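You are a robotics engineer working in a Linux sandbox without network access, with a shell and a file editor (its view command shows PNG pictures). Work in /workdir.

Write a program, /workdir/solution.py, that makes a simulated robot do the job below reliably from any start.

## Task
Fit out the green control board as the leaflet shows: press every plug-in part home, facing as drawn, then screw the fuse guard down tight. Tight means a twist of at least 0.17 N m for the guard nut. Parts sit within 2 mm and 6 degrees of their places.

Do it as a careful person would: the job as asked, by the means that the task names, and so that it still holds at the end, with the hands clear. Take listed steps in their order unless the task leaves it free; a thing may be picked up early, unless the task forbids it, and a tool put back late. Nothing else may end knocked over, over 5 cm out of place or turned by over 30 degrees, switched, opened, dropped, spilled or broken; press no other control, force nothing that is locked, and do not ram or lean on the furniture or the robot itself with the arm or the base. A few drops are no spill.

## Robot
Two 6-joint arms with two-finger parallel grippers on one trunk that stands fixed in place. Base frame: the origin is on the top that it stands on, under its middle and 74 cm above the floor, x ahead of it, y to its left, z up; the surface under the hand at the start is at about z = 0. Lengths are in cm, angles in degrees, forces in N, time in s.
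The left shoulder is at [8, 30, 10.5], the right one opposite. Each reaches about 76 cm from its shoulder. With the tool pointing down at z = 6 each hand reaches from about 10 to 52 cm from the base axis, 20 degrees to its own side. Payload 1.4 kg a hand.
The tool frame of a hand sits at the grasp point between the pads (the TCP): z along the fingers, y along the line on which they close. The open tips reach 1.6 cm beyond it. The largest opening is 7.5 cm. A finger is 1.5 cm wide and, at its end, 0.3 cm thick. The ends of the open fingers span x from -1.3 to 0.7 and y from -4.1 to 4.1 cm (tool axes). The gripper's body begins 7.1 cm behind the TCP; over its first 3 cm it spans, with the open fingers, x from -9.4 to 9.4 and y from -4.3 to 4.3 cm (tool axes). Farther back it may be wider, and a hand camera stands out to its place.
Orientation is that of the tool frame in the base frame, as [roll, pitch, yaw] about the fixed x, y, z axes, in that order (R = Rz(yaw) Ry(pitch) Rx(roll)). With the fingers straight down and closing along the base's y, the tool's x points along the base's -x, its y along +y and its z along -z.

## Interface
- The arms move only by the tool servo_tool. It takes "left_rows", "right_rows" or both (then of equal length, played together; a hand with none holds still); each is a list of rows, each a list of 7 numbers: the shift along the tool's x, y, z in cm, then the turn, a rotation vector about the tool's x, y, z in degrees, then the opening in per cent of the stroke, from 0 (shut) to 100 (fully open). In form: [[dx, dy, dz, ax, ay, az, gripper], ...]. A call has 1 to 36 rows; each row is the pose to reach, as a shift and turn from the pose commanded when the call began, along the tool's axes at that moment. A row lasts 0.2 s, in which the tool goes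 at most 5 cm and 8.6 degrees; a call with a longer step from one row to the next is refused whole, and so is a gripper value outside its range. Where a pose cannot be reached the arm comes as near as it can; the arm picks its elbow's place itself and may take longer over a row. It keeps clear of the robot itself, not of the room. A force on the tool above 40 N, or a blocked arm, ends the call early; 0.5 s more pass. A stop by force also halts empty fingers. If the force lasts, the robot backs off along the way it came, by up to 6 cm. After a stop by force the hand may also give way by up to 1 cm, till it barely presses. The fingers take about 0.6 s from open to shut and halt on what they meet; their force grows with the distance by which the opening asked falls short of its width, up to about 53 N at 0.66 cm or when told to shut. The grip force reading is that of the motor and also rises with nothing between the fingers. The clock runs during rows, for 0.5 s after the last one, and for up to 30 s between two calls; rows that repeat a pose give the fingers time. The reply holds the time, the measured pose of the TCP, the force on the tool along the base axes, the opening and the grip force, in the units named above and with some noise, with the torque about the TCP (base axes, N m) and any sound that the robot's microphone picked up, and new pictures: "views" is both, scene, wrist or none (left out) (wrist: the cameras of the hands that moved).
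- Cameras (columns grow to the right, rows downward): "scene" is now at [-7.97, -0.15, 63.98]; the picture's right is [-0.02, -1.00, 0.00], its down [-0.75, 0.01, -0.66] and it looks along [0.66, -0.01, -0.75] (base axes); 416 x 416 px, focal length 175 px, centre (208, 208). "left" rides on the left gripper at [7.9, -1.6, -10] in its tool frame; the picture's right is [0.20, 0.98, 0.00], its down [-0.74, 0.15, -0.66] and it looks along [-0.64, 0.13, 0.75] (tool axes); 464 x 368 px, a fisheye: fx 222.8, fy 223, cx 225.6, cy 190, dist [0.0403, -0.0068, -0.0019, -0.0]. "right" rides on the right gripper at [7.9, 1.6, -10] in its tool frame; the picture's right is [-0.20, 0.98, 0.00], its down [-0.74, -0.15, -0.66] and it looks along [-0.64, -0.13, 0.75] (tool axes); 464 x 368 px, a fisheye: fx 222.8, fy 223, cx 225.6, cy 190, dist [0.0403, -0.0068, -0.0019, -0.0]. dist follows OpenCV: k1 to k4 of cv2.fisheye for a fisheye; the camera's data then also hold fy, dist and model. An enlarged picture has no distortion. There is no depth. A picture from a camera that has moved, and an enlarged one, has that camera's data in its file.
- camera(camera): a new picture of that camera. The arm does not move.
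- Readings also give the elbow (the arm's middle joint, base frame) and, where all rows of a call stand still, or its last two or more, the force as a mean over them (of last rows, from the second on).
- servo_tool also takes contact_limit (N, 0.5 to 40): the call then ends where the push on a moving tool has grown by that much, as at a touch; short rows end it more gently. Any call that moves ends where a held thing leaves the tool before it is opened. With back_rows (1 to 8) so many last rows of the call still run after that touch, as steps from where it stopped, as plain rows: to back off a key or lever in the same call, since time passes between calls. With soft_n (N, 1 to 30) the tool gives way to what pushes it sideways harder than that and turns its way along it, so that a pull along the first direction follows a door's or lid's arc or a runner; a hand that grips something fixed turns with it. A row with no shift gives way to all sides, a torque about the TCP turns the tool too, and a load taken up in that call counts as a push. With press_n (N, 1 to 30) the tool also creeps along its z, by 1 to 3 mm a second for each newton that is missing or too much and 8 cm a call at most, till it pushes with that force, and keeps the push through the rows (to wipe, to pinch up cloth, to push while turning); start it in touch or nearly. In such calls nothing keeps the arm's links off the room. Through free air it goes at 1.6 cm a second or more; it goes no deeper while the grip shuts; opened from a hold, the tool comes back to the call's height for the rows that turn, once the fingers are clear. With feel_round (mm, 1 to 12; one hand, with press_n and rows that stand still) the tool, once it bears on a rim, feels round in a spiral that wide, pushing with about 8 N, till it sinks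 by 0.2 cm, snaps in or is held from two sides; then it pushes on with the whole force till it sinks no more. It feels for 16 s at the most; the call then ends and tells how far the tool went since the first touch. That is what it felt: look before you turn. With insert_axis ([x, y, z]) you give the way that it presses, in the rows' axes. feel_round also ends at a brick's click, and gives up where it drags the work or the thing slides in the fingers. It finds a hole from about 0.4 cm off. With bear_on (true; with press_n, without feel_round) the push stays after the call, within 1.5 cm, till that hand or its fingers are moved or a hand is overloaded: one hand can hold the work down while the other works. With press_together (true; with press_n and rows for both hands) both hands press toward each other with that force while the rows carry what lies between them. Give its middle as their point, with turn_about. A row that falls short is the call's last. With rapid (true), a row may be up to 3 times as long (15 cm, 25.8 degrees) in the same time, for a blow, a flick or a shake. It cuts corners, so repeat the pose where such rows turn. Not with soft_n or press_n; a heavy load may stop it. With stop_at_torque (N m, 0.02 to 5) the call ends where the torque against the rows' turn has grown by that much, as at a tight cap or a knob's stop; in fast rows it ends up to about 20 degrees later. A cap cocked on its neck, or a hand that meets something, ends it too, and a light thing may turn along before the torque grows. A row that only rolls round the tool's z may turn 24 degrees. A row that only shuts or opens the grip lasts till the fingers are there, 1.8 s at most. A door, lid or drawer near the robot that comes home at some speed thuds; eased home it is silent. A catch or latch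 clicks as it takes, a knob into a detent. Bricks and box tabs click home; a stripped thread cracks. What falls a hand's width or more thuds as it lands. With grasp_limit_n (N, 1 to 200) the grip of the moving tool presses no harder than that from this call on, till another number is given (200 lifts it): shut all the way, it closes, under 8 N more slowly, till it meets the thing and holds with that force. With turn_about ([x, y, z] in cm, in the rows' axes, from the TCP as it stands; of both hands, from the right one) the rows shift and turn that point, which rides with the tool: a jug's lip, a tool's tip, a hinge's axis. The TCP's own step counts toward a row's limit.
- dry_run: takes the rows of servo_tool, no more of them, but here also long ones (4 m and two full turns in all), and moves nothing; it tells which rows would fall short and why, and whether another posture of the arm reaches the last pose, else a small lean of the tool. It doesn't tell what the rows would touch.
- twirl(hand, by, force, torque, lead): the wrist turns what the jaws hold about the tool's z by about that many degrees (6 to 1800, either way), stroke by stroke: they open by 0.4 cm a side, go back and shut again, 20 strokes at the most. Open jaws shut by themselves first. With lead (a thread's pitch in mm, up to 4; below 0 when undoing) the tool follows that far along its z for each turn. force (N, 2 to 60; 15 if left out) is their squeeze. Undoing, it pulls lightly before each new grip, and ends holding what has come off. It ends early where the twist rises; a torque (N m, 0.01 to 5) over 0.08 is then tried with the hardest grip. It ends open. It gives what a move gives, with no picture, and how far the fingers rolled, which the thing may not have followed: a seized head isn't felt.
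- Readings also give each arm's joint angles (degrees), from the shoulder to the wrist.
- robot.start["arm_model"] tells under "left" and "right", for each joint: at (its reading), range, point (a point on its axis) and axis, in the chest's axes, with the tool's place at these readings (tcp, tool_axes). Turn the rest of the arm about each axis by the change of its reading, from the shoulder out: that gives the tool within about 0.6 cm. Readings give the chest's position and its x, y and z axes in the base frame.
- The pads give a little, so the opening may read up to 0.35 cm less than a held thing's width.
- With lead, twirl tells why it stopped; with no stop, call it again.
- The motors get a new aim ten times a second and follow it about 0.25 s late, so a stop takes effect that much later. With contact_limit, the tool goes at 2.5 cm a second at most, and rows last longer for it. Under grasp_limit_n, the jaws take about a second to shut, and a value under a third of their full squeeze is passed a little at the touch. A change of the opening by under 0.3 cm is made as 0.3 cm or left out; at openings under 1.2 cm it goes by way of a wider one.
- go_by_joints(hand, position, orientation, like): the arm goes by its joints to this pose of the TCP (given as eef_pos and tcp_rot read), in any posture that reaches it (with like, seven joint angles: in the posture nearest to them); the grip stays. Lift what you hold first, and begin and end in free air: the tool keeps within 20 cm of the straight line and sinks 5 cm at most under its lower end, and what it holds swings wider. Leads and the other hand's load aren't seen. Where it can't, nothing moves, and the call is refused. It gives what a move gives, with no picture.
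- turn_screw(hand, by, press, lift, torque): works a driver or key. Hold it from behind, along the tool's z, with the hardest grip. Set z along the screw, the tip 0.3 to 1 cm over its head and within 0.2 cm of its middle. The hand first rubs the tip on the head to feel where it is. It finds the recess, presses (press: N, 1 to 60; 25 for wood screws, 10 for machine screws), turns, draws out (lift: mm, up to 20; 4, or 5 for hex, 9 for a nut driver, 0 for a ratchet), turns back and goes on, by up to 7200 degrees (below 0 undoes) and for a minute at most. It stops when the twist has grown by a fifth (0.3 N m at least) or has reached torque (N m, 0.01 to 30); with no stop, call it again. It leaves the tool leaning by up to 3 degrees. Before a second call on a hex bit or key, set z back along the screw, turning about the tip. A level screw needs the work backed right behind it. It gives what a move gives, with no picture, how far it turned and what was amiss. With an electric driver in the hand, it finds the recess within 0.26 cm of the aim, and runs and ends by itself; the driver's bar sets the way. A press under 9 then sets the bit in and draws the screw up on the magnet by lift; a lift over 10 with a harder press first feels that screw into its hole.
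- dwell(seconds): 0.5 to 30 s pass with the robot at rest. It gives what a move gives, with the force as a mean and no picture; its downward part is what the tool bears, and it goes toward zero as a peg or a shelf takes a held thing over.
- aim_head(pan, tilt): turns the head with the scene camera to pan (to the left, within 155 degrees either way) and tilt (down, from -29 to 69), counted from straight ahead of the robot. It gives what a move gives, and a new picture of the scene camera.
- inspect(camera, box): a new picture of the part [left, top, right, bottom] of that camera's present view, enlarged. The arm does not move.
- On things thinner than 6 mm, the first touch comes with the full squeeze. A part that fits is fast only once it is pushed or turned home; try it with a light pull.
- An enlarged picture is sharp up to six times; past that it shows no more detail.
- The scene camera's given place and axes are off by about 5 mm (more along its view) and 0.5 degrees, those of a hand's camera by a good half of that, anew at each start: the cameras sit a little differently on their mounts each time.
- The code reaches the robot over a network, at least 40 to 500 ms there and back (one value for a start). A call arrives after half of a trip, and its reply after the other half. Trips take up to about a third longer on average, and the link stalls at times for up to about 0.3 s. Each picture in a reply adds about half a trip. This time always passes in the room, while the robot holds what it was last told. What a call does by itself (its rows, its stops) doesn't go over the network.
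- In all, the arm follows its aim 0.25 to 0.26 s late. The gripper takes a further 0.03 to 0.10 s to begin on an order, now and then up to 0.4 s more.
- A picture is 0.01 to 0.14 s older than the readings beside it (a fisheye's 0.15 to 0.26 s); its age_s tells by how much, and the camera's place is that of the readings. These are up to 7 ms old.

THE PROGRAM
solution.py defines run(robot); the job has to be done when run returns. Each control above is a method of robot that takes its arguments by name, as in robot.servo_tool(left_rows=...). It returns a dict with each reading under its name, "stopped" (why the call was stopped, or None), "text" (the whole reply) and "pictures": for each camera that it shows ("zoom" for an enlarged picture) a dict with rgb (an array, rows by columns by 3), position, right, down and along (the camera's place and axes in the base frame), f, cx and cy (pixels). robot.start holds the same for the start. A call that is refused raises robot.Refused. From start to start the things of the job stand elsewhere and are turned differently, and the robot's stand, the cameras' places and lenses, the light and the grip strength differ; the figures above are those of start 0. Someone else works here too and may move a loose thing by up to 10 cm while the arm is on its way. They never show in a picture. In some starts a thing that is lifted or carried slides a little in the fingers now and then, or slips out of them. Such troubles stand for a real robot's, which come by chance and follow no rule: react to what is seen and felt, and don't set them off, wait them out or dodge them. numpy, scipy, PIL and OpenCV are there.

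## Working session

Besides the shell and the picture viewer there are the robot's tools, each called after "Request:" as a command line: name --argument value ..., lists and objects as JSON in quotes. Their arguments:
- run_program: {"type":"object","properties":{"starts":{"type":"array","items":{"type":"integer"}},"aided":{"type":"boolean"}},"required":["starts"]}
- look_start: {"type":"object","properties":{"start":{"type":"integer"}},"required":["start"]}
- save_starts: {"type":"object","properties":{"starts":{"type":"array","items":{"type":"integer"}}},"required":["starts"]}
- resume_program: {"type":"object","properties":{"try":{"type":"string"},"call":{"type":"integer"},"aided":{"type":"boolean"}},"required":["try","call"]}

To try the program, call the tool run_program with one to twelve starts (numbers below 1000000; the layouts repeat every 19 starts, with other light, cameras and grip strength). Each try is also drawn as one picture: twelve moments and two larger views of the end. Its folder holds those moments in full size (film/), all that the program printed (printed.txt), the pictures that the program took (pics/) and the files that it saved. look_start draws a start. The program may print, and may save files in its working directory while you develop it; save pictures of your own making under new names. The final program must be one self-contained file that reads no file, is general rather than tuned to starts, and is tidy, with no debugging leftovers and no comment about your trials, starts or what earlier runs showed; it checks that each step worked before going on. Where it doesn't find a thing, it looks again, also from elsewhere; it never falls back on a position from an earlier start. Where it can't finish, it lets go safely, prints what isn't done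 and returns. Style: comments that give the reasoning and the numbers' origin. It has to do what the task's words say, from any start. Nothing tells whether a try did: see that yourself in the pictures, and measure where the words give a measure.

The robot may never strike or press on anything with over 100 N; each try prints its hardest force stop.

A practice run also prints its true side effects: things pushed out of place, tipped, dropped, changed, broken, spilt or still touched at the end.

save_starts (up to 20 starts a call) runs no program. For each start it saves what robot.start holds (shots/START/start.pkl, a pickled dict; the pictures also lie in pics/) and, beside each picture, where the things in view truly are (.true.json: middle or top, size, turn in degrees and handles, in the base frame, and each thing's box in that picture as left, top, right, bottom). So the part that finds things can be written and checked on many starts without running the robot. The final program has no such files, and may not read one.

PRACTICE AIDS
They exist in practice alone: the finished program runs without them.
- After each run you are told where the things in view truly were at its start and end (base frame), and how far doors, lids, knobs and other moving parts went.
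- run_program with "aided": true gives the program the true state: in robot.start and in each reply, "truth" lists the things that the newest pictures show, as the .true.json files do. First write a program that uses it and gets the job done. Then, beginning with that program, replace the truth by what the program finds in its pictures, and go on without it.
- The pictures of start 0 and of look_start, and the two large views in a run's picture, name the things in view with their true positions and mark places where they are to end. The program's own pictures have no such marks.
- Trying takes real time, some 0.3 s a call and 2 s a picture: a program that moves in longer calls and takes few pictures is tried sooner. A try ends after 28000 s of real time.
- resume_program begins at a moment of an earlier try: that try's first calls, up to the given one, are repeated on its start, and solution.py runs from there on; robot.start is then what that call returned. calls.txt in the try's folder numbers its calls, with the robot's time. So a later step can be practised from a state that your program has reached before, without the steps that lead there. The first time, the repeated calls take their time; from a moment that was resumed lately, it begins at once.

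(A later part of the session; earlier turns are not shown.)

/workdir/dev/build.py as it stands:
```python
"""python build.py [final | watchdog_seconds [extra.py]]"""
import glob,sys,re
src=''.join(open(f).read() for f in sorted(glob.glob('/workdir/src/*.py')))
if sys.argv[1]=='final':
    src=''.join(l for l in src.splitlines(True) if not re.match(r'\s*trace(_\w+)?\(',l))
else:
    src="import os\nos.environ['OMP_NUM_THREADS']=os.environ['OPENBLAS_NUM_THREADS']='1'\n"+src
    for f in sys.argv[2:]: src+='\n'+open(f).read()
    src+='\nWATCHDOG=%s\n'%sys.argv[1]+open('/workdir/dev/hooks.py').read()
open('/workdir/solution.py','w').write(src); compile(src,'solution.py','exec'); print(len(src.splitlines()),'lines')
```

```bash
cd /workdir; W=200 ./L 022_start24 | grep -v -E '#|run right|^(right|chest|head|stopped)' | head -100; cat tmp/x7.py
```

```text
 398 c1 start TRUTH {'centre': [36.7, 0.2, 6.5], 'yaw': -5.0, 'tilt': 0, 'foot_top_z': [5.8, 7.3]} tool [36.95  0.53  8.2 ] F [ 0.2 -0.4  7. ] Mz -0.01
 400 c3 pulled TRUTH {'centre': [36.7, 0.3, 6.5], 'yaw': -5.0, 'tilt': 0, 'foot_top_z': [5.8, 7.3]} tool [36.89  0.5   8.26] F [-2.4 -3.2 -3.1] Mz 0.00
 402 c4 range 340.00 432.00 419.00
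 410 c8 wind 2.24 [0.18 0.02 0.16] 0.55
 413 c9 stroke 92.00 0.02
 421 c13 wind 2.24 [0.03 0.   0.08] 0.52
 424 c14 stroke 92.00 0.04
 433 c18 wind 2.24 [-0.03 -0.04  0.07] 0.50
 436 c19 stroke 92.00 0.04
 445 c23 wind 2.24 [-0.   -0.04  0.15] 0.47
 448 c24 stroke 92.00 0.03
 456 c28 wind 2.24 [-0.   -0.06 -0.07] 0.45
 460 c29 stroke 92.00 0.03
 468 c33 wind 2.24 [ 0.08 -0.02  0.11] 0.42
 471 c34 stroke 92.00 0.04
 480 c38 wind 2.24 [-0.05 -0.02  0.12] 0.40
 483 c39 stroke 92.00 0.05
 492 c43 wind 2.24 [ 0.23 -0.04  0.05] 0.37
 496 c44 stroke 92.00 0.05
 504 c48 wind 2.24 [-0.01 -0.02 -0.01] 0.35
 507 c49 stroke 92.00 0.03
 516 c53 wind 2.24 [ 0.07 -0.02  0.05] 0.32
 519 c54 stroke 92.00 0.03
 527 c58 wind 2.24 [-0.01 -0.02 -0.14] 0.29
 530 c59 stroke 92.00 0.07
 538 c63 wind 2.24 [-0.03 -0.04 -0.08] 0.27
 542 c64 stroke 92.00 0.06
 550 c68 wind 2.24 [-0.08 -0.    0.02] 0.24
 553 c69 stroke 92.00 0.05
 554 c71 more TRUTH {'centre': [36.7, 0.3, 6.2], 'yaw': -94.0, 'tilt': 0, 'foot_top_z': [5.5, 7.0]} tool [36.98  0.58  7.92] F [0.3 0.4 0.5] Mz 0.03
 556 c73 more TRUTH {'centre': [36.7, 0.3, 6.2], 'yaw': -95.0, 'tilt': 0, 'foot_top_z': [5.5, 7.0]} tool [36.99  0.58  7.93] F [1.4 1.6 0.2] Mz 0.05
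 558 c75 more TRUTH {'centre': [36.7, 0.3, 6.2], 'yaw': -96.0, 'tilt': 0, 'foot_top_z': [5.5, 7.0]} tool [36.98  0.59  7.94] F [0.9 1.6 0. ] Mz 0.01
 560 c77 more TRUTH {'centre': [36.7, 0.2, 6.2], 'yaw': -97.0, 'tilt': 0, 'foot_top_z': [5.5, 7.0]} tool [37.    0.58  7.94] F [2.4 3.  0.5] Mz 0.00
 562 c79 more TRUTH {'centre': [36.7, 0.3, 6.2], 'yaw': -98.0, 'tilt': 0, 'foot_top_z': [5.5, 7.0]} tool [37.    0.59  7.93] F [2.  0.9 0.5] Mz 0.01
 564 c81 more TRUTH {'centre': [36.7, 0.2, 6.2], 'yaw': -99.0, 'tilt': 0, 'foot_top_z': [5.5, 7.0]} tool [37.    0.58  7.94] F [2.7 1.8 0.7] Mz 0.06
 566 c83 more TRUTH {'centre': [36.7, 0.2, 6.2], 'yaw': -99.0, 'tilt': 0, 'foot_top_z': [5.5, 7.0]} tool [37.    0.58  7.94] F [ 2.6  2.2 -0.1] Mz 0.07
 568 c85 more TRUTH {'centre': [36.7, 0.2, 6.2], 'yaw': -99.0, 'tilt': 0, 'foot_top_z': [5.5, 7.0]} tool [37.01  0.59  7.95] F [ 3.7  2.  -0.4] Mz 0.06
 570 c87 more TRUTH {'centre': [36.7, 0.2, 6.2], 'yaw': -99.0, 'tilt': 0, 'foot_top_z': [5.5, 7.0]} tool [37.    0.58  7.95] F [ 3.7  1.9 -0.2] Mz 0.02
 572 c89 more TRUTH {'centre': [36.7, 0.2, 6.2], 'yaw': -99.0, 'tilt': 0, 'foot_top_z': [5.5, 7.0]} tool [36.99  0.59  7.94] F [3.5 2.6 0.4] Mz 0.03
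 574 c91 more TRUTH {'centre': [36.7, 0.2, 6.2], 'yaw': -99.0, 'tilt': 0, 'foot_top_z': [5.5, 7.0]} tool [36.99  0.6   7.95] F [3.  1.9 0.4] Mz 0.06
 576 c93 more TRUTH {'centre': [36.7, 0.2, 6.2], 'yaw': -99.0, 'tilt': 0, 'foot_top_z': [5.5, 7.0]} tool [37.    0.62  7.95] F [ 4.5  1.3 -0.2] Mz 0.07
 584 c97 wind 2.18 [-0.07 -0.01 -0.08] 0.22
 586 c98 twist 1 0.04 1.19 [1.4 1.7 1. ]
 588 c99 twist 2 0.04 0.86 [3.8 2.6 1.5]
 589 c100 twist 3 0.05 1.17 [ 2.   0.8 -0.6]
 591 c101 twist 4 0.05 1.01 [3.4 2.7 1.6]
 592 c102 twist 5 0.04 1.17 [1.3 0.8 0.3]
 594 c103 twist 6 0.04 0.72 [4.  2.9 1.9]
 595 c104 twist 7 0.04 1.18 [0.2 0.4 0.7]
 597 c105 twist 8 0.02 1.09 [1.  2.1 1.4]
 598 c106 twist 9 0.03 1.36 [1.7 1.8 1.3]
 598 c107 again False TRUTH {'centre': [36.7, 0.3, 6.2], 'yaw': -107.0, 'tilt': 0, 'foot_top_z': [5.5, 7.0]} tool [36.9   0.32  8.09] F [1.7 1.8 1.3] Mz 0.03
 603 c110 end TRUTH {'centre': [36.7, 0.3, 6.2], 'yaw': -107.0, 'tilt': 0, 'foot_top_z': [5.5, 7.0]} tool [36.98  0.45 10.61] F [-3.5 -3.4 -1.6] Mz 0.03
 603 c110 END real 297.88 cpu 2.14
import pickle
def run(robot):
    robot.start.setdefault('pictures',{})
    S=pickle.load(open('/workdir/tmp/nut.pkl','rb')); s0=pickle.load(open('/workdir/shots/5/start.pkl','rb'))
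    link=Link(robot); now=link.reply; link.reply={**now,'pictures':s0['pictures']}
    arm=Arm(link,'right'); arm.offsets=np.array([-0.17,-0.14,0.23,5.19,-0.41,2.71]); arm.mount=inverse(S['tool'])@S['camera']; arm.grey=S['grey']
    arm.gear_play=PLAY=np.array([0.17, 0.09, 0.06, 0.15, 0.18, 0.35])
    j=S['read0']+arm.offsets-PLAY*np.clip((S['aim0']-S['read0'])/(.85*BAND),-1,1)
    arm.base=shift(*S['tool'][:3,3]-arm.tool_at(j)[:3,3])@arm.base; arm.aim=S['aim']; arm.opening=0
    t=arm.tool[:3,3]; place=min([S['board']@seat for _,seat in STEPS[-2:]],key=lambda p:norm(p[:3,3]-t)); nut=place[:3,3]
    last={}
    def enlarge(camera,frame):
        last['r']=link.call("inspect", camera=camera, box=[float(edge) for edge in frame]); return last['r']["pictures"]["zoom"]
    link.enlarge=enlarge
    def truth(tag):
        v=arm.look(nut+Z,4); T=last['r'].get('truth'); T=T['things'] if isinstance(T,dict) else T
        n=min([x for x in T if 'nut' in x['name']],key=lambda x:norm(np.array(x['centre'])-nut),default=None)
        trace(tag,'TRUTH',n and {k:v for k,v in n.items() if k not in('box','size','name')},'tool',arm.tool[:3,3],'F',arm.force,'Mz',arm.twist)
        return n
    t0=arm.tool; truth('start')
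    arm.slide(shift(z=.8)@t0); n=truth('pulled')
    ap=Approach(arm,t0,-Z)
    if n['centre'][2]>6.7:
        for _ in range(3):
            ap.run(t0,.8,3.5); n=truth('tap')
            if n['centre'][2]<6.6: break
        a=arm.tool_at(arm.aim); arm.play(arm.joints_for(np.array([turned_about(a,spin(x*Z),nut) for x in (8,16,24,32,40,32,24,16,8,0,0)]))); truth('turned')
        arm.slide(shift(z=.8)@t0); n=truth('pulled')
        if n['centre'][2]>6.7:
          for _ in range(3):
            ap.run(t0,.8,3.5); n=truth('tap')
            if n['centre'][2]<6.6: break
    arm.relax()
    W=Winder(arm,nut,.55)
    A=np.arange(W.first,W.last+1); W.angle=A[gap(W.tools(A),arm.tool)[1].argmin()]; trace('range',W.first,W.last,W.angle)
    for k in range(13):
        if not W.stroke():
            truth('resists'); r=W.tighten(.3); truth('tight %s'%r)
            if r: break
    for k in range(12):
        W.roll(W.angle+1); truth('more')
        if arm.twist>.6: break
    r=W.tighten(.3); truth('again %s'%r)
    arm.grip(3.8); arm.slide(shift(z=3)@arm.tool); truth('end')
```

```bash
cd /workdir; wc src/*.py; cat src/h_motion.py
```

```text
   194    981   8304 src/a_geometry.py
    71    555   3810 src/b_colours.py
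   100    862   6363 src/c_models.py
   367   2691  21578 src/d_vision.py
    81    532   3821 src/e_arms.py
   259   1690  14380 src/f_table.py
    93    640   4735 src/g_room.py
   381   2226  18563 src/h_motion.py
   223   1545  11694 src/i_plan.py
    71    502   4265 src/j_calibration.py
   287   1716  15505 src/k_cell.py
   329   1651  15623 src/l_job.py
  2456  15591 128641 total


# ----------------------------------------------------------------------------------------------
# Moving an arm
# ----------------------------------------------------------------------------------------------

# Friction lets each joint trail its aim by about this many degrees.
BAND = np.array([0.45, 1.3, 1.1, 1.4, 1.0, 1.0])
# More exactly, in degrees: its own friction, and for each metre by which the hand reaches out, more friction and sag.
FRICTION, LOADED, SAG = np.array([[0.38, 0.33, 1.05, 1.22, 0.95, 0.74], [0, 3.2, 0.3, 0, 0, 0], [0, 0.9, 1.0, 0, 0, 0]])
# N m for each radian that a joint is behind its aim, as the readings of force and pose together show.
STIFFNESS = np.array([80, 80, 80, 10, 10, 10])
# Raised and folded back, out of the head's view of the table and of the other arm's way.
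AWAY = np.array([0.0, -40, 85, 10, 0, 0])
# Everything of the job is lower than this, so a hand that stays above it knocks nothing over.
CEILING = 7.5


class Trouble(Exception):
    """A step didn't go as meant. The job then looks again and tries anew."""


def eased(count):
    shares = np.arange(1, count + 1) / count
    return 0.5 * shares + 0.25 * (1 - np.cos(np.pi * shares))


class Link:
    """The robot, with the last readings that it gave and the sounds that it has heard."""

    def __init__(self, robot):
        self.robot, self.reply, self.heard = robot, robot.start, ""

    def call(self, name, **arguments):
        try:
            reply = getattr(self.robot, name)(**arguments)
        except self.robot.Refused as refusal:
            raise Trouble(f"{name} was refused: {refusal}") from refusal
        if "left_eef_pos" in reply:
            self.reply = reply
        self.heard += str(reply.get("heard", ""))
        return reply

    def enlarge(self, camera, frame):
        return self.call("inspect", camera=camera, box=[float(edge) for edge in frame])["pictures"]["zoom"]


class Arm:
    """Joint angles come in three kinds: aim (as commanded), read (as the motors tell) and joints (as they are)."""

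    def __init__(self, link, name):
        self.link, self.name, self.lens = link, name, link.reply["pictures"][name]
        self.given_mount = inverse(read_pose(link.reply, name)) @ camera_pose(self.lens)
        self.base, self.mount = BASES[name], self.given_mount
        self.offsets, self.flex, self.gear_play = np.zeros((3, 6))
        self.home, self.grey = self.read, mat_colour(self.lens["rgb"])
        self.aim, self.opening = self.read, STROKE
        self.other, self.held, self.grasp = None, None, None

    def tool_at(self, joints):
        return tool_at(self.base, joints)

    def joints_for(self, tool):
        return joints_for(self.base, tool)

    def leeway(self, joints):
        return np.minimum(leeway(joints), leeway(joints - self.offsets))

    def lag(self, joints, way):
        """By how much the aim leads the readings of joints that move some way, from -1 to 1 for each."""
        lever = levers(joints)
        return way * (FRICTION + LOADED * np.abs(lever)) - SAG * lever

    def trim(self, joints, way):
        """What to add to joint angles to get the aim that takes them there, coming some way."""
        return self.lag(joints, way) + way * self.gear_play - self.offsets - self.flex * levers(joints)

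    @property
    def read(self):
        return joints_for(BASES[self.name], read_pose(self.link.reply, self.name))

    @property
    def pull(self):
        """From -1 to 1 for each joint: to which side of its play the motor has drawn it."""
        return np.clip((self.aim - self.read) / (0.85 * BAND), -1, 1)

    @property
    def joints(self):
        return self.read + self.offsets + self.flex * levers(self.read) - self.gear_play * self.pull

    @property
    def tool(self):
        return self.tool_at(self.joints)

    @property
    def camera(self):
        return self.tool @ self.mount

    @property
    def width(self):
        return self.link.reply[self.name + "_gripper_width"]

    @property
    def force(self):
        return np.array(self.link.reply[self.name + "_wrist_force"])

    @property
    def twist(self):
        """The torque that resists a clockwise turn, as seen from above."""
        return self.link.reply[self.name + "_moment"][2]

    def strain(self, force, point):
        """How far the aim has to lead the joints for the arm to put a force on a point."""
        torques = [link[:3, :3] @ axis @ np.cross(point - link[:3, 3], force) / 100
                   for link, axis in zip(links(self.base, self.joints), AXES)]
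        return np.degrees(torques / STIFFNESS)

    @property
    def fingers(self):
        return fingers(round(self.width * 20) / 20), self.tool

    @property
    def load(self):
        """The pose of what it holds."""
        return self.tool @ inverse(self.grasp.frame)

    def correct_grasp(self, expected, seen):
        """The held part was expected at one pose and has been seen at another."""
        change = inverse(seen) @ expected
        self.grasp = replace(self.grasp, frame=change @ self.grasp.frame, centre=carry(change, self.grasp.centre))

    def bulk(self, joints=None):
        load = carry(inverse(self.grasp.frame), skin(self.held.shape, 1.5)) if self.held else np.zeros((0, 3))
        return Bulk(self.base, self.joints if joints is None else joints, max(self.width, self.opening), load)

    def look(self, point, half):
        """An enlarged view of what lies within half (cm) of a point."""
        lens, (x, y, z) = self.lens, carry(inverse(self.camera), point)
        off = np.arctan2(np.hypot(x, y), z)
        radius = lens["f"] * off * np.polyval([*lens["dist"][::-1], 1], off ** 2)
        size = np.array(lens["rgb"].shape[1::-1])
        # Past six times, an enlarged picture shows no more.
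        half = np.clip(lens["f"] * np.arctan(half / norm([x, y, z])), size[0] / 12, 0.4 * size[1])
        middle = np.clip([lens["cx"], lens["cy"]] + radius * unit([x, y]), half + 1, size - half - 1)
        return View(self.link.enlarge(self.name, [*middle - half, *middle + half]), self.camera, self.grey)

    def check(self, reply):
        """After a stop or a row that fell short, the robot has another aim than the one it was given."""
        amiss = reply["stopped"] or next((key for key in reply if "out of reach" in key), None)
        if amiss:
            self.find_aim()
            raise Trouble(f"the {self.name} arm stopped: {amiss}")

    def play(self, path, **options):
        """Aim at these joint angles, one row for each."""
        path = np.clip(path, *LIMITS)
        if np.isnan(path).any():
            raise Trouble(f"the {self.name} arm can't reach that far")
        steps = inverse(self.tool_at(self.aim)) @ self.tool_at(path)
        rows = np.c_[steps[:, :3, 3], spin_of(steps), np.full(len(path), 100 * self.opening / STROKE)]
        reply = self.link.call("servo_tool", **{self.name + "_rows": rows.round(4).tolist()}, **options)
        self.aim = path[-1]
        trace_play(self, len(path))
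        self.check(reply)

    def grip(self, opening, force=200):
        self.opening = float(np.clip(opening, 0, STROKE))
        self.play([self.aim], grasp_limit_n=force)

    def find_aim(self):
        """Rows count from the robot's own aim, so when that is in doubt, give it a new one outright."""
        aim, tool = self.read, read_pose(self.link.reply, self.name)
        with warnings.catch_warnings():
            warnings.simplefilter("ignore")  # of gimbal lock, which does no harm here
            angles = Rotation.from_matrix(tool[:3, :3]).as_euler("xyz", degrees=True)
        self.aim = aim
        self.link.call("go_by_joints", hand=self.name, position=tool[:3, 3].tolist(), orientation=angles.tolist(),
                       like=self.link.reply[self.name + "_joint angles"])
        trace("found aim", self.name, self.aim - self.read, self.force)

    def rows_to(self, aim, pace, least=1):
        """The fewest eased rows to an aim, with each at most pace times as long as a plain row may be."""
        for count in range(least, 36):
            path = self.aim + np.outer([0, *eased(count)], aim - self.aim)
            tools = self.tool_at(path)
            far, turned = gap(tools[:-1], tools[1:])
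            if max(far.max() / 5, turned.max() / 8.6) < pace:
                break
        return list(path[1:])

    def glide(self, joints):
        """Go briskly and straight in joint space. One call may not turn the tool by half a turn."""
        start, end = self.aim, joints + self.trim(joints, 0)
        tools = self.tool_at(np.linspace(start, end, 20))
        parts = int(gap(tools[:-1], tools[1:])[1].sum() / 170) + 1
        for aim in np.linspace(start, end, parts + 1)[1:]:
            self.play(self.rows_to(aim, 2.3, 2) + [aim], rapid=True)
        # Friction alone doesn't keep a joint this far from its aim.
        if np.abs(self.aim - self.read).max() > 5:
            self.play([self.aim] * 3)
        if np.abs(self.aim - self.read).max() > 5:
            trace("astray", self.name, self.aim - self.read)
            self.find_aim()
            raise Trouble(f"the {self.name} arm has gone astray")

    def route(self, goal, terrain, other):
        """Joint angles to go through, with 2.2 cm of room save near the ends; None if none are found."""
        start = self.joints
        ends = self.bulk(np.array([start, goal]))
        at_ends, lowest = ends.room(terrain, other), ends.points[..., 2].min(1)

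        def clear(a, b):
            path = np.linspace(a, b, int(np.abs(b - a) @ [1, 1, 0.8, 0.5, 0.4, 0.2] / 3) + 3)
            if self.leeway(path).min() < min(self.leeway(start), 0):
                return False
            bulk = self.bulk(path)
            far = norm(bulk.tool[:, None, :3, 3] - ends.tool[:, :3, 3])
            high = bulk.points[..., 2].min(1) >= np.minimum((lowest - 0.3 + 0.4 * far).min(1), CEILING)
            return high.all() and (bulk.room(terrain, other) >= np.minimum((at_ends - 0.3 + 0.15 * far).min(1), 2.2)).all()

        def raised(joints, by):
            return np.clip(joints - [0, by, 0, 0, 0, 0], LIMITS[0] + 4, LIMITS[1] - 4)

        if clear(start, goal):
            return [goal]
        # Ways grow from both ends, first as a person would lift or back off and then by chance, till two meet.
        outs, ins = [[start]], [[goal]]
        for n in range(240):
            ways, far_ways = (outs, ins) if n % 2 else (ins, outs)
            way = ways[0 if n < 6 else CHANCE.integers(len(ways))]
            via = [raised(way[-1], 12), self.joints_for(self.tool_at(way[-1]) @ shift(z=-6)), raised(way[-1], 28), AWAY,
                   *raised(way[-1] + CHANCE.normal(size=(4, 6)) * [25, 15, 20, 25, 20, 20], 10)][n // 2 % 8]
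            if self.leeway(via) > 2 and clear(way[-1], via):
                ways.append([*way, via])
                for far_way in sorted(far_ways, key=lambda w: 20 * len(w) + np.abs(w[-1] - via).max())[:4]:
                    if clear(via, far_way[-1]):
                        whole = [*way, via, *far_way[::-1]][::1 if n % 2 else -1]
                        for i in range(len(whole) - 2, 0, -1):
                            if len(whole) > 3 and clear(whole[i - 1], whole[i + 1]):
                                del whole[i]
                        return whole[1:]
        return None

    def slide(self, tool, step=0.7):
        """Go straight to a pose, by about step (cm) a row. Joints that reverse have their friction taken up first."""
        start, lag = self.tool, self.aim - self.read
        far, turned = gap(start, tool)
        path = self.joints_for(between(start, tool, eased(min(int(max(far / step, turned / 4)) + 2, 30))))
        move = path[-1] - self.joints
        reverse = (np.sign(move) * lag < 0.4 * BAND) & (np.abs(move) > 0.12)
        trims = np.where(reverse, self.trim(self.joints, np.sign(move)), self.aim - self.joints)
        first = self.rows_to(self.joints + trims, 0.9) if reverse.any() else []
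        self.play([*first, *path + trims, path[-1] + trims])

    def lean(self, by):
        """Move the aim by a vector. Against something firm, the soft arm then pushes that way, by 4 to 8 N a cm."""
        tool = self.tool_at(self.aim)
        self.play(self.joints_for(between(tool, shift(*by) @ tool, [*eased(int(norm(by) / 0.6) + 2), 1])))

    def press(self, force, point):
        """Push straight down through a point. Merely aiming deeper would also push sideways, by up to half as much."""
        way = np.sign(self.joints_for(shift(z=-1) @ self.tool) - self.joints)
        aim = self.read + self.lag(self.joints, way) + self.strain(-force * Z, point)
        self.play(self.rows_to(aim, 0.3, 2) + [aim])

    def feel(self, force):
        """Let the robot feel round for the hole under what the hand holds, 3 mm wide."""
        self.link.call("servo_tool", **{self.name + "_rows": [[0] * 7] * 3}, press_n=force, feel_round=3,
                       insert_axis=(-Z @ self.tool[:3, :3]).tolist())
        trace("feel", self.link.reply["stopped"], self.link.reply["text"][-260:].replace("\n", " | "))
        self.find_aim()

    def relax(self):
        """Stop pushing, and stay."""
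        self.play(self.rows_to(self.read, 0.4, 2))


class Approach:
    """Brings the tool to poses that lie near one another, heading the same way (ahead) each time.

    A joint that is nudged sticks and then jumps, but after the same run-up it stops at about the same
    place. So each try takes the run-up anew, with the aim trimmed by what the last one missed.
    """

    def __init__(self, arm, tool, ahead):
        self.arm, self.ahead, self.gain = arm, ahead, 0.9
        self.way = np.where(arm.joints_for(shift(*ahead) @ tool) < arm.joints_for(tool), -1, 1)
        self.trim = arm.trim(arm.joints_for(tool), self.way)

    def run(self, tool, run_in=0.0, force=0.0):
        """Go to a pose, straight over the last run_in cm, at whose end it may meet something and push on it.

        Gives by how many cm the tips missed that line, and by how many they fell short.
        """
        arm, tips = self.arm, carry(tool, TIP * Z)
        lengths = run_in * (1 - np.r_[0, eased(int(run_in / 0.5) + 2) if run_in else []])
        path = arm.joints_for(pose(None, -np.outer(lengths, self.ahead)) @ tool) + self.trim
        slack = arm.lag(path[0], self.way) - arm.lag(path[0], -self.way)
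        run_up = path[0] - np.outer(1 - np.r_[0, eased(4)], 1.2 * slack + 0.4 * self.way)
        end = path[-1] + arm.strain(force * self.ahead, tips)
        arm.play([*arm.rows_to(run_up[0], 0.5, 2), *run_up[1:], *path[1:], *np.linspace(path[-1], end, 3 if force else 2)[1:]])
        miss = tips - carry(arm.tool, TIP * Z)
        short = miss @ self.ahead
        trace_run(self, tool, run_in, force, miss, short)
        goal = shift(*-short * self.ahead) @ tool if run_in else tool
        # Part of each miss is chance, so later ones count for less.
        self.trim = self.trim + self.gain * (arm.joints_for(goal) - arm.joints)
        self.gain = max(0.65 * self.gain, 0.4)
        return norm(miss - short * self.ahead), short

    def settle(self, tool, within):
        for _ in range(3):
            aside, short = self.run(tool)
            if np.hypot(aside, 0.3 * short) < within and gap(self.arm.tool, tool)[1] < 10 * within:
                break


class Winder:
    """Turns a nut stroke by stroke, with the tool upright over it. Angles count clockwise, as seen from above.

    The wrist's last axis lies 4.4 cm beside the fingers, so the whole arm has to go round in a small circle.
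    """

    PITCH = 0.1

    def __init__(self, arm, place, height):
        self.arm, self.place, self.height = arm, place, height
        angles = np.arange(0, 720, 4.0)
        free = arm.leeway(arm.joints_for(self.tools(angles))) > 4
        spans = np.split(angles, np.flatnonzero(np.diff(free)) + 1)[int(not free[0])::2]
        self.first, self.last = max(spans, key=len, default=angles[:1])[[0, -1]]
        self.angle, self.approach = self.first, Approach(arm, self.tools(self.first)[0], -Z)

    def tools(self, angles, rise=0.0):
        """The nut's head is 0.5 to 1.5 cm over its underside. The pads take its upper 7 mm, in their middle."""
        turns = Rotation.from_euler("z", -np.reshape(angles, (-1, 1)), degrees=True).as_matrix()
        return pose(turns @ spin(180 * Y), self.place + (self.height + rise + 0.8 + TIP) * Z) @ shift(x=0.15)

    def roll(self, angle, rise=0.0, **options):
        arm, by = self.arm, angle - self.angle
        angles = self.angle + by * np.r_[0, eased(int(abs(by) / 14) + 2)]
        path, ahead = (arm.joints_for(self.tools(angles + more, rise)) for more in (0, np.sign(by)))
        aims = path + arm.trim(path, np.tanh((ahead - path) / 0.02))
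        self.angle = angle
        arm.play([*arm.rows_to(aims[0], 1.5), *aims[1:], aims[-1]], rapid=True, **options)

    def take(self, force):
        """Go back with open fingers, come down round the nut and squeeze it."""
        arm = self.arm
        arm.grip(3.8)
        if self.angle != self.first:
            self.roll(self.first, 0.6)
        self.approach.settle(self.tools(self.first)[0], 0.2)
        arm.grip(0, force)
        trace("wind", arm.width, carry(inverse(self.tools(self.first)[0]), arm.tool[:3, 3]), self.height)
        if not 2.0 < arm.width < 2.4:
            raise Trouble("the fingers missed the nut")

    def stroke(self):
        """Turn as far as the wrist goes, with a grip that slips before the thread comes to harm. False: it resists."""
        self.take(8)
        try:
            self.roll(self.last, stop_at_torque=0.1)
        except Trouble:
            angles = np.arange(self.first, self.last)
            self.angle = angles[gap(self.tools(angles), self.arm.tool)[1].argmin()]
        trace("stroke", self.angle - self.first, self.arm.twist)
        self.height = max(self.height - self.PITCH * (self.angle - self.first) / 360, 0)
        return self.angle == self.last and self.arm.twist < 0.16

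    def tighten(self, torque):
        """Turn on degree by degree, with the full grip. False: the twist hasn't come up to that."""
        self.take(200)
        for step in range(1, 61):
            self.roll(self.first + step)
            trace("twist", step, self.arm.twist, self.arm.aim[5] - self.arm.read[5], self.arm.force)
            if self.arm.twist > torque:
                return True
            if step > 8 and self.arm.twist < 0.12:
                break
        return False
```

```bash
cd /workdir; sed -i 's/for k in range(13):/for k in range(30):/' tmp/x7.py; python dev/build.py 1500 tmp/x7.py
```

```text
2570 lines
```

Request:
resume_program --try "018_start24" --call 229 --aided true

```text
start 24: the program ran to its end; ended at 842 s after 218 calls; force stops 0; side effects: none; picture: runs/023_start24/film.png
truly, at the start (base frame, cm): white standoff middle [22.6, -32.4, 1.7], turned -104.0 degrees; fuse guard middle [34.2, -38.2, 2.3], turned -94.0 degrees; yellow fuse middle [48.3, -12.3, 0.5], turned -82.0 degrees; green fuse middle [31.7, 20.7, 1.8], turned 160.0 degrees; orange fuse middle [42.2, 14.6, 1.6], turned -128.0 degrees; blue fuse middle [17.7, 11.2, 0.5], turned -82.0 degrees; driver module middle [16.9, -2.2, 1.4], turned -146.0 degrees; driver module middle [31.2, 7.4, 1.3], turned -3.0 degrees; driver module middle [34.6, -12.0, 2.4], turned 6.0 degrees; cube relay middle [43.3, -1.9, 1.7], turned 54.0 degrees; cube relay middle [48.3, 4.5, 1.7], turned -177.0 degrees; processor module middle [21.8, -8.5, 1.8], turned 21.0 degrees; radio module middle [52.6, 27.8, 1.1], turned 50.0 degrees; arming plug middle [17.3, 18.4, 0.7], turned -20.0 degrees; guard nut middle [44.0, -42.0, 0.8], turned -164.0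 degrees; guard nut middle [26.8, -25.4, 0.8], turned 17.0 degrees
truly, at the end (base frame, cm): fuse guard middle [36.7, -8.6, 5.0], turned 90.0 degrees; yellow fuse middle [48.3, -12.3, 0.5], turned -82.0 degrees; green fuse middle [31.7, 20.7, 1.8], turned 160.0 degrees; orange fuse middle [42.2, 14.6, 1.6], turned -128.0 degrees; blue fuse middle [17.7, 11.2, 0.5], turned -82.0 degrees; driver module middle [16.9, -2.2, 1.4], turned -146.0 degrees; driver module middle [31.2, 7.4, 1.3], turned -3.0 degrees; driver module middle [34.6, -12.0, 2.4], turned 6.0 degrees; cube relay middle [43.3, -1.9, 1.7], turned 54.0 degrees; cube relay middle [48.3, 4.5, 1.7], turned -177.0 degrees; processor module middle [21.8, -8.5, 1.8], turned 21.0 degrees; radio module middle [52.6, 27.8, 1.1], turned 50.0 degrees; arming plug middle [17.3, 18.4, 0.7], turned -20.0 degrees; guard nut middle [44.0, -42.0, 0.8], turned -164.0 degrees; guard nut middle [36.7, 0.3, 5.9], turned -55.0 degrees; module board middle [37.2, 18.5, 1.1], turned -91.0 degrees
```

```bash
cd /workdir; ls runs | tail -1; W=200 ./L $(ls runs | tail -1) | grep -v -E '#|run right|^(right|chest|head|stopped)' | tail -60
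```

```text
023_start24
 668 c119 stroke 92.00 0.05
 676 c123 wind 2.24 [-0.03 -0.03 -0.06] 0
 679 c124 stroke 92.00 0.02
 688 c128 wind 2.24 [-0.07 -0.01  0.07] 0
 692 c129 stroke 92.00 0.07
 700 c133 wind 2.24 [0.05 0.   0.03] 0
 704 c134 stroke 92.00 0.05
 712 c138 wind 2.24 [ 0.06 -0.01 -0.04] 0
 716 c139 stroke 92.00 0.03
 725 c143 wind 2.24 [ 0.05 -0.02 -0.01] 0
 728 c144 stroke 92.00 0.04
 742 c150 wind 2.24 [-0.08  0.   -0.1 ] 0
 746 c151 stroke 92.00 0.03
 756 c156 wind 2.24 [ 0.04 -0.02  0.01] 0
 761 c157 stroke 92.00 0.10
 762 c159 more TRUTH {'centre': [36.7, 0.3, 5.9], 'yaw': -36.0, 'tilt': 0, 'foot_top_z': [5.2, 6.7]} tool [36.96  0.63  7.72] F [1.6 1.8 0. ] Mz 0.07
 764 c161 more TRUTH {'centre': [36.7, 0.3, 5.9], 'yaw': -36.0, 'tilt': 0, 'foot_top_z': [5.2, 6.7]} tool [36.97  0.62  7.73] F [0.8 0.6 0.5] Mz 0.07
 766 c163 more TRUTH {'centre': [36.7, 0.3, 5.9], 'yaw': -36.0, 'tilt': 0, 'foot_top_z': [5.2, 6.7]} tool [36.97  0.61  7.74] F [1.5 0.4 0.2] Mz 0.07
 768 c165 more TRUTH {'centre': [36.7, 0.3, 5.9], 'yaw': -37.0, 'tilt': 0, 'foot_top_z': [5.2, 6.7]} tool [37.    0.6   7.73] F [2.4 2.5 0.7] Mz 0.04
 770 c167 more TRUTH {'centre': [36.7, 0.3, 5.9], 'yaw': -37.0, 'tilt': 0, 'foot_top_z': [5.2, 6.7]} tool [36.99  0.59  7.73] F [1.  0.9 0. ] Mz 0.07
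 772 c169 more TRUTH {'centre': [36.7, 0.3, 5.9], 'yaw': -37.0, 'tilt': 0, 'foot_top_z': [5.2, 6.7]} tool [37.02  0.58  7.73] F [2.1 1.9 1.6] Mz 0.06
 774 c171 more TRUTH {'centre': [36.7, 0.3, 5.9], 'yaw': -37.0, 'tilt': 0, 'foot_top_z': [5.2, 6.7]} tool [37.01  0.58  7.73] F [ 2.3  2.9 -0.4] Mz 0.08
 776 c173 more TRUTH {'centre': [36.7, 0.3, 5.9], 'yaw': -37.0, 'tilt': 0, 'foot_top_z': [5.2, 6.7]} tool [37.    0.59  7.74] F [3.7 1.6 0.9] Mz 0.08
 778 c175 more TRUTH {'centre': [36.7, 0.3, 5.9], 'yaw': -37.0, 'tilt': 0, 'foot_top_z': [5.2, 6.7]} tool [37.    0.59  7.74] F [3.9 1.9 1.5] Mz 0.05
 780 c177 more TRUTH {'centre': [36.7, 0.3, 5.9], 'yaw': -37.0, 'tilt': 0, 'foot_top_z': [5.2, 6.7]} tool [37.01  0.59  7.76] F [ 3.8  2.1 -0.1] Mz 0.04
 782 c179 more TRUTH {'centre': [36.7, 0.3, 5.9], 'yaw': -37.0, 'tilt': 0, 'foot_top_z': [5.2, 6.7]} tool [37.01  0.6   7.76] F [3.4 2.1 0.5] Mz 0.05
 784 c181 more TRUTH {'centre': [36.7, 0.3, 5.9], 'yaw': -37.0, 'tilt': 0, 'foot_top_z': [5.2, 6.7]} tool [37.02  0.59  7.76] F [3.3 1.1 0.1] Mz 0.06
 792 c185 wind 2.18 [ 0.05 -0.01 -0.06] 0
 794 c186 twist 1 0.10 1.51 [ 1.1  0.5 -0.6]
 795 c187 twist 2 0.16 1.57 [0.5 0.5 0.3]
 797 c188 twist 3 0.17 1.67 [ 1.2  0.5 -0.1]
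 798 c189 twist 4 0.15 1.76 [0.3 0.2 0.3]
 800 c190 twist 5 0.15 1.84 [ 0.6 -0.3 -0.6]
 802 c191 twist 6 0.16 1.83 [0.7 1.1 0. ]
 803 c192 twist 7 0.18 1.69 [2.1 3.2 1.9]
 805 c193 twist 8 0.16 1.81 [2.6 2.8 2.3]
 806 c194 twist 9 0.17 1.77 [3.8 2.1 0.5]
 808 c195 twist 10 0.22 2.15 [-0.1 -0.9  0.9]
 810 c196 twist 11 0.21 1.99 [0.6 0.9 0.2]
 811 c197 twist 12 0.20 2.26 [ 0.7  0.5 -0.8]
 813 c198 twist 13 0.19 2.16 [0.1 0.2 0.1]
 814 c199 twist 14 0.21 2.05 [ 0.3  0.6 -0.8]
 816 c200 twist 15 0.24 1.86 [2.7 2.2 1.9]
 817 c201 twist 16 0.18 2.25 [-0.2  1.2  0.4]
 819 c202 twist 17 0.23 2.16 [ 0.2 -1.3  0.1]
 821 c203 twist 18 0.24 2.26 [ 0.7  0.8 -0.2]
 822 c204 twist 19 0.21 2.44 [ 0.1  0.1 -0.1]
 824 c205 twist 20 0.22 2.32 [ 0.1 -0.9 -1.4]
 825 c206 twist 21 0.22 2.63 [ 0.8  1.6 -0.4]
 827 c207 twist 22 0.23 2.45 [ 0.1  0.8 -0.3]
 828 c208 twist 23 0.30 2.06 [3.  2.5 2.3]
 830 c209 twist 24 0.29 2.42 [1.9 2.  2.2]
 832 c210 twist 25 0.28 2.73 [1.8 0.8 2.5]
 833 c211 twist 26 0.29 2.62 [1.3 1.4 1. ]
 835 c212 twist 27 0.24 2.58 [ 0.3 -0.3  0.2]
 836 c213 twist 28 0.27 2.70 [1.4 1.8 0.5]
 838 c214 twist 29 0.32 2.61 [2.2 2.  1.5]
 838 c215 again True TRUTH {'centre': [36.7, 0.3, 5.9], 'yaw': -55.0, 'tilt': 0, 'foot_top_z': [5.2, 6.7]} tool [36.84  0.38  7.88] F [2.2 2.  1.5] Mz 0.32
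 842 c218 end TRUTH {'centre': [36.7, 0.3, 5.9], 'yaw': -55.0, 'tilt': 0, 'foot_top_z': [5.2, 6.7]} tool [36.94  0.46 10.85] F [-3.5 -1.5 -1.5] Mz 0.03
 842 c218 END real 670.66 cpu 3.38
```

```bash
cd /workdir; W=200 ./L 023_start24 | grep -v -E '#|run right|^(right|chest|head|stopped)' | grep -E 'stroke|resist|tight|twist' | sed -n 14,45p; cat runs/023_start24/printed.txt | tail -5; grep -i -E 'crack|heard' runs/023_start24/calls.txt | head
```

```text
 563 c74 stroke 92.00 0.01
 574 c79 stroke 92.00 0.04
 586 c84 stroke 92.00 0.08
 598 c89 stroke 92.00 0.04
 610 c94 stroke 92.00 -0.02
 621 c99 stroke 92.00 0.02
 633 c104 stroke 92.00 0.04
 644 c109 stroke 92.00 0.06
 656 c114 stroke 92.00 0.08
 668 c119 stroke 92.00 0.05
 679 c124 stroke 92.00 0.02
 692 c129 stroke 92.00 0.07
 704 c134 stroke 92.00 0.05
 716 c139 stroke 92.00 0.03
 728 c144 stroke 92.00 0.04
 746 c151 stroke 92.00 0.03
 761 c157 stroke 92.00 0.10
 794 c186 twist 1 0.10 1.51 [ 1.1  0.5 -0.6]
 795 c187 twist 2 0.16 1.57 [0.5 0.5 0.3]
 797 c188 twist 3 0.17 1.67 [ 1.2  0.5 -0.1]
 798 c189 twist 4 0.15 1.76 [0.3 0.2 0.3]
 800 c190 twist 5 0.15 1.84 [ 0.6 -0.3 -0.6]
 802 c191 twist 6 0.16 1.83 [0.7 1.1 0. ]
 803 c192 twist 7 0.18 1.69 [2.1 3.2 1.9]
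 805 c193 twist 8 0.16 1.81 [2.6 2.8 2.3]
 806 c194 twist 9 0.17 1.77 [3.8 2.1 0.5]
 808 c195 twist 10 0.22 2.15 [-0.1 -0.9  0.9]
 810 c196 twist 11 0.21 1.99 [0.6 0.9 0.2]
 811 c197 twist 12 0.20 2.26 [ 0.7  0.5 -0.8]
 813 c198 twist 13 0.19 2.16 [0.1 0.2 0.1]
 814 c199 twist 14 0.21 2.05 [ 0.3  0.6 -0.8]
 816 c200 twist 15 0.24 1.86 [2.7 2.2 1.9]
```

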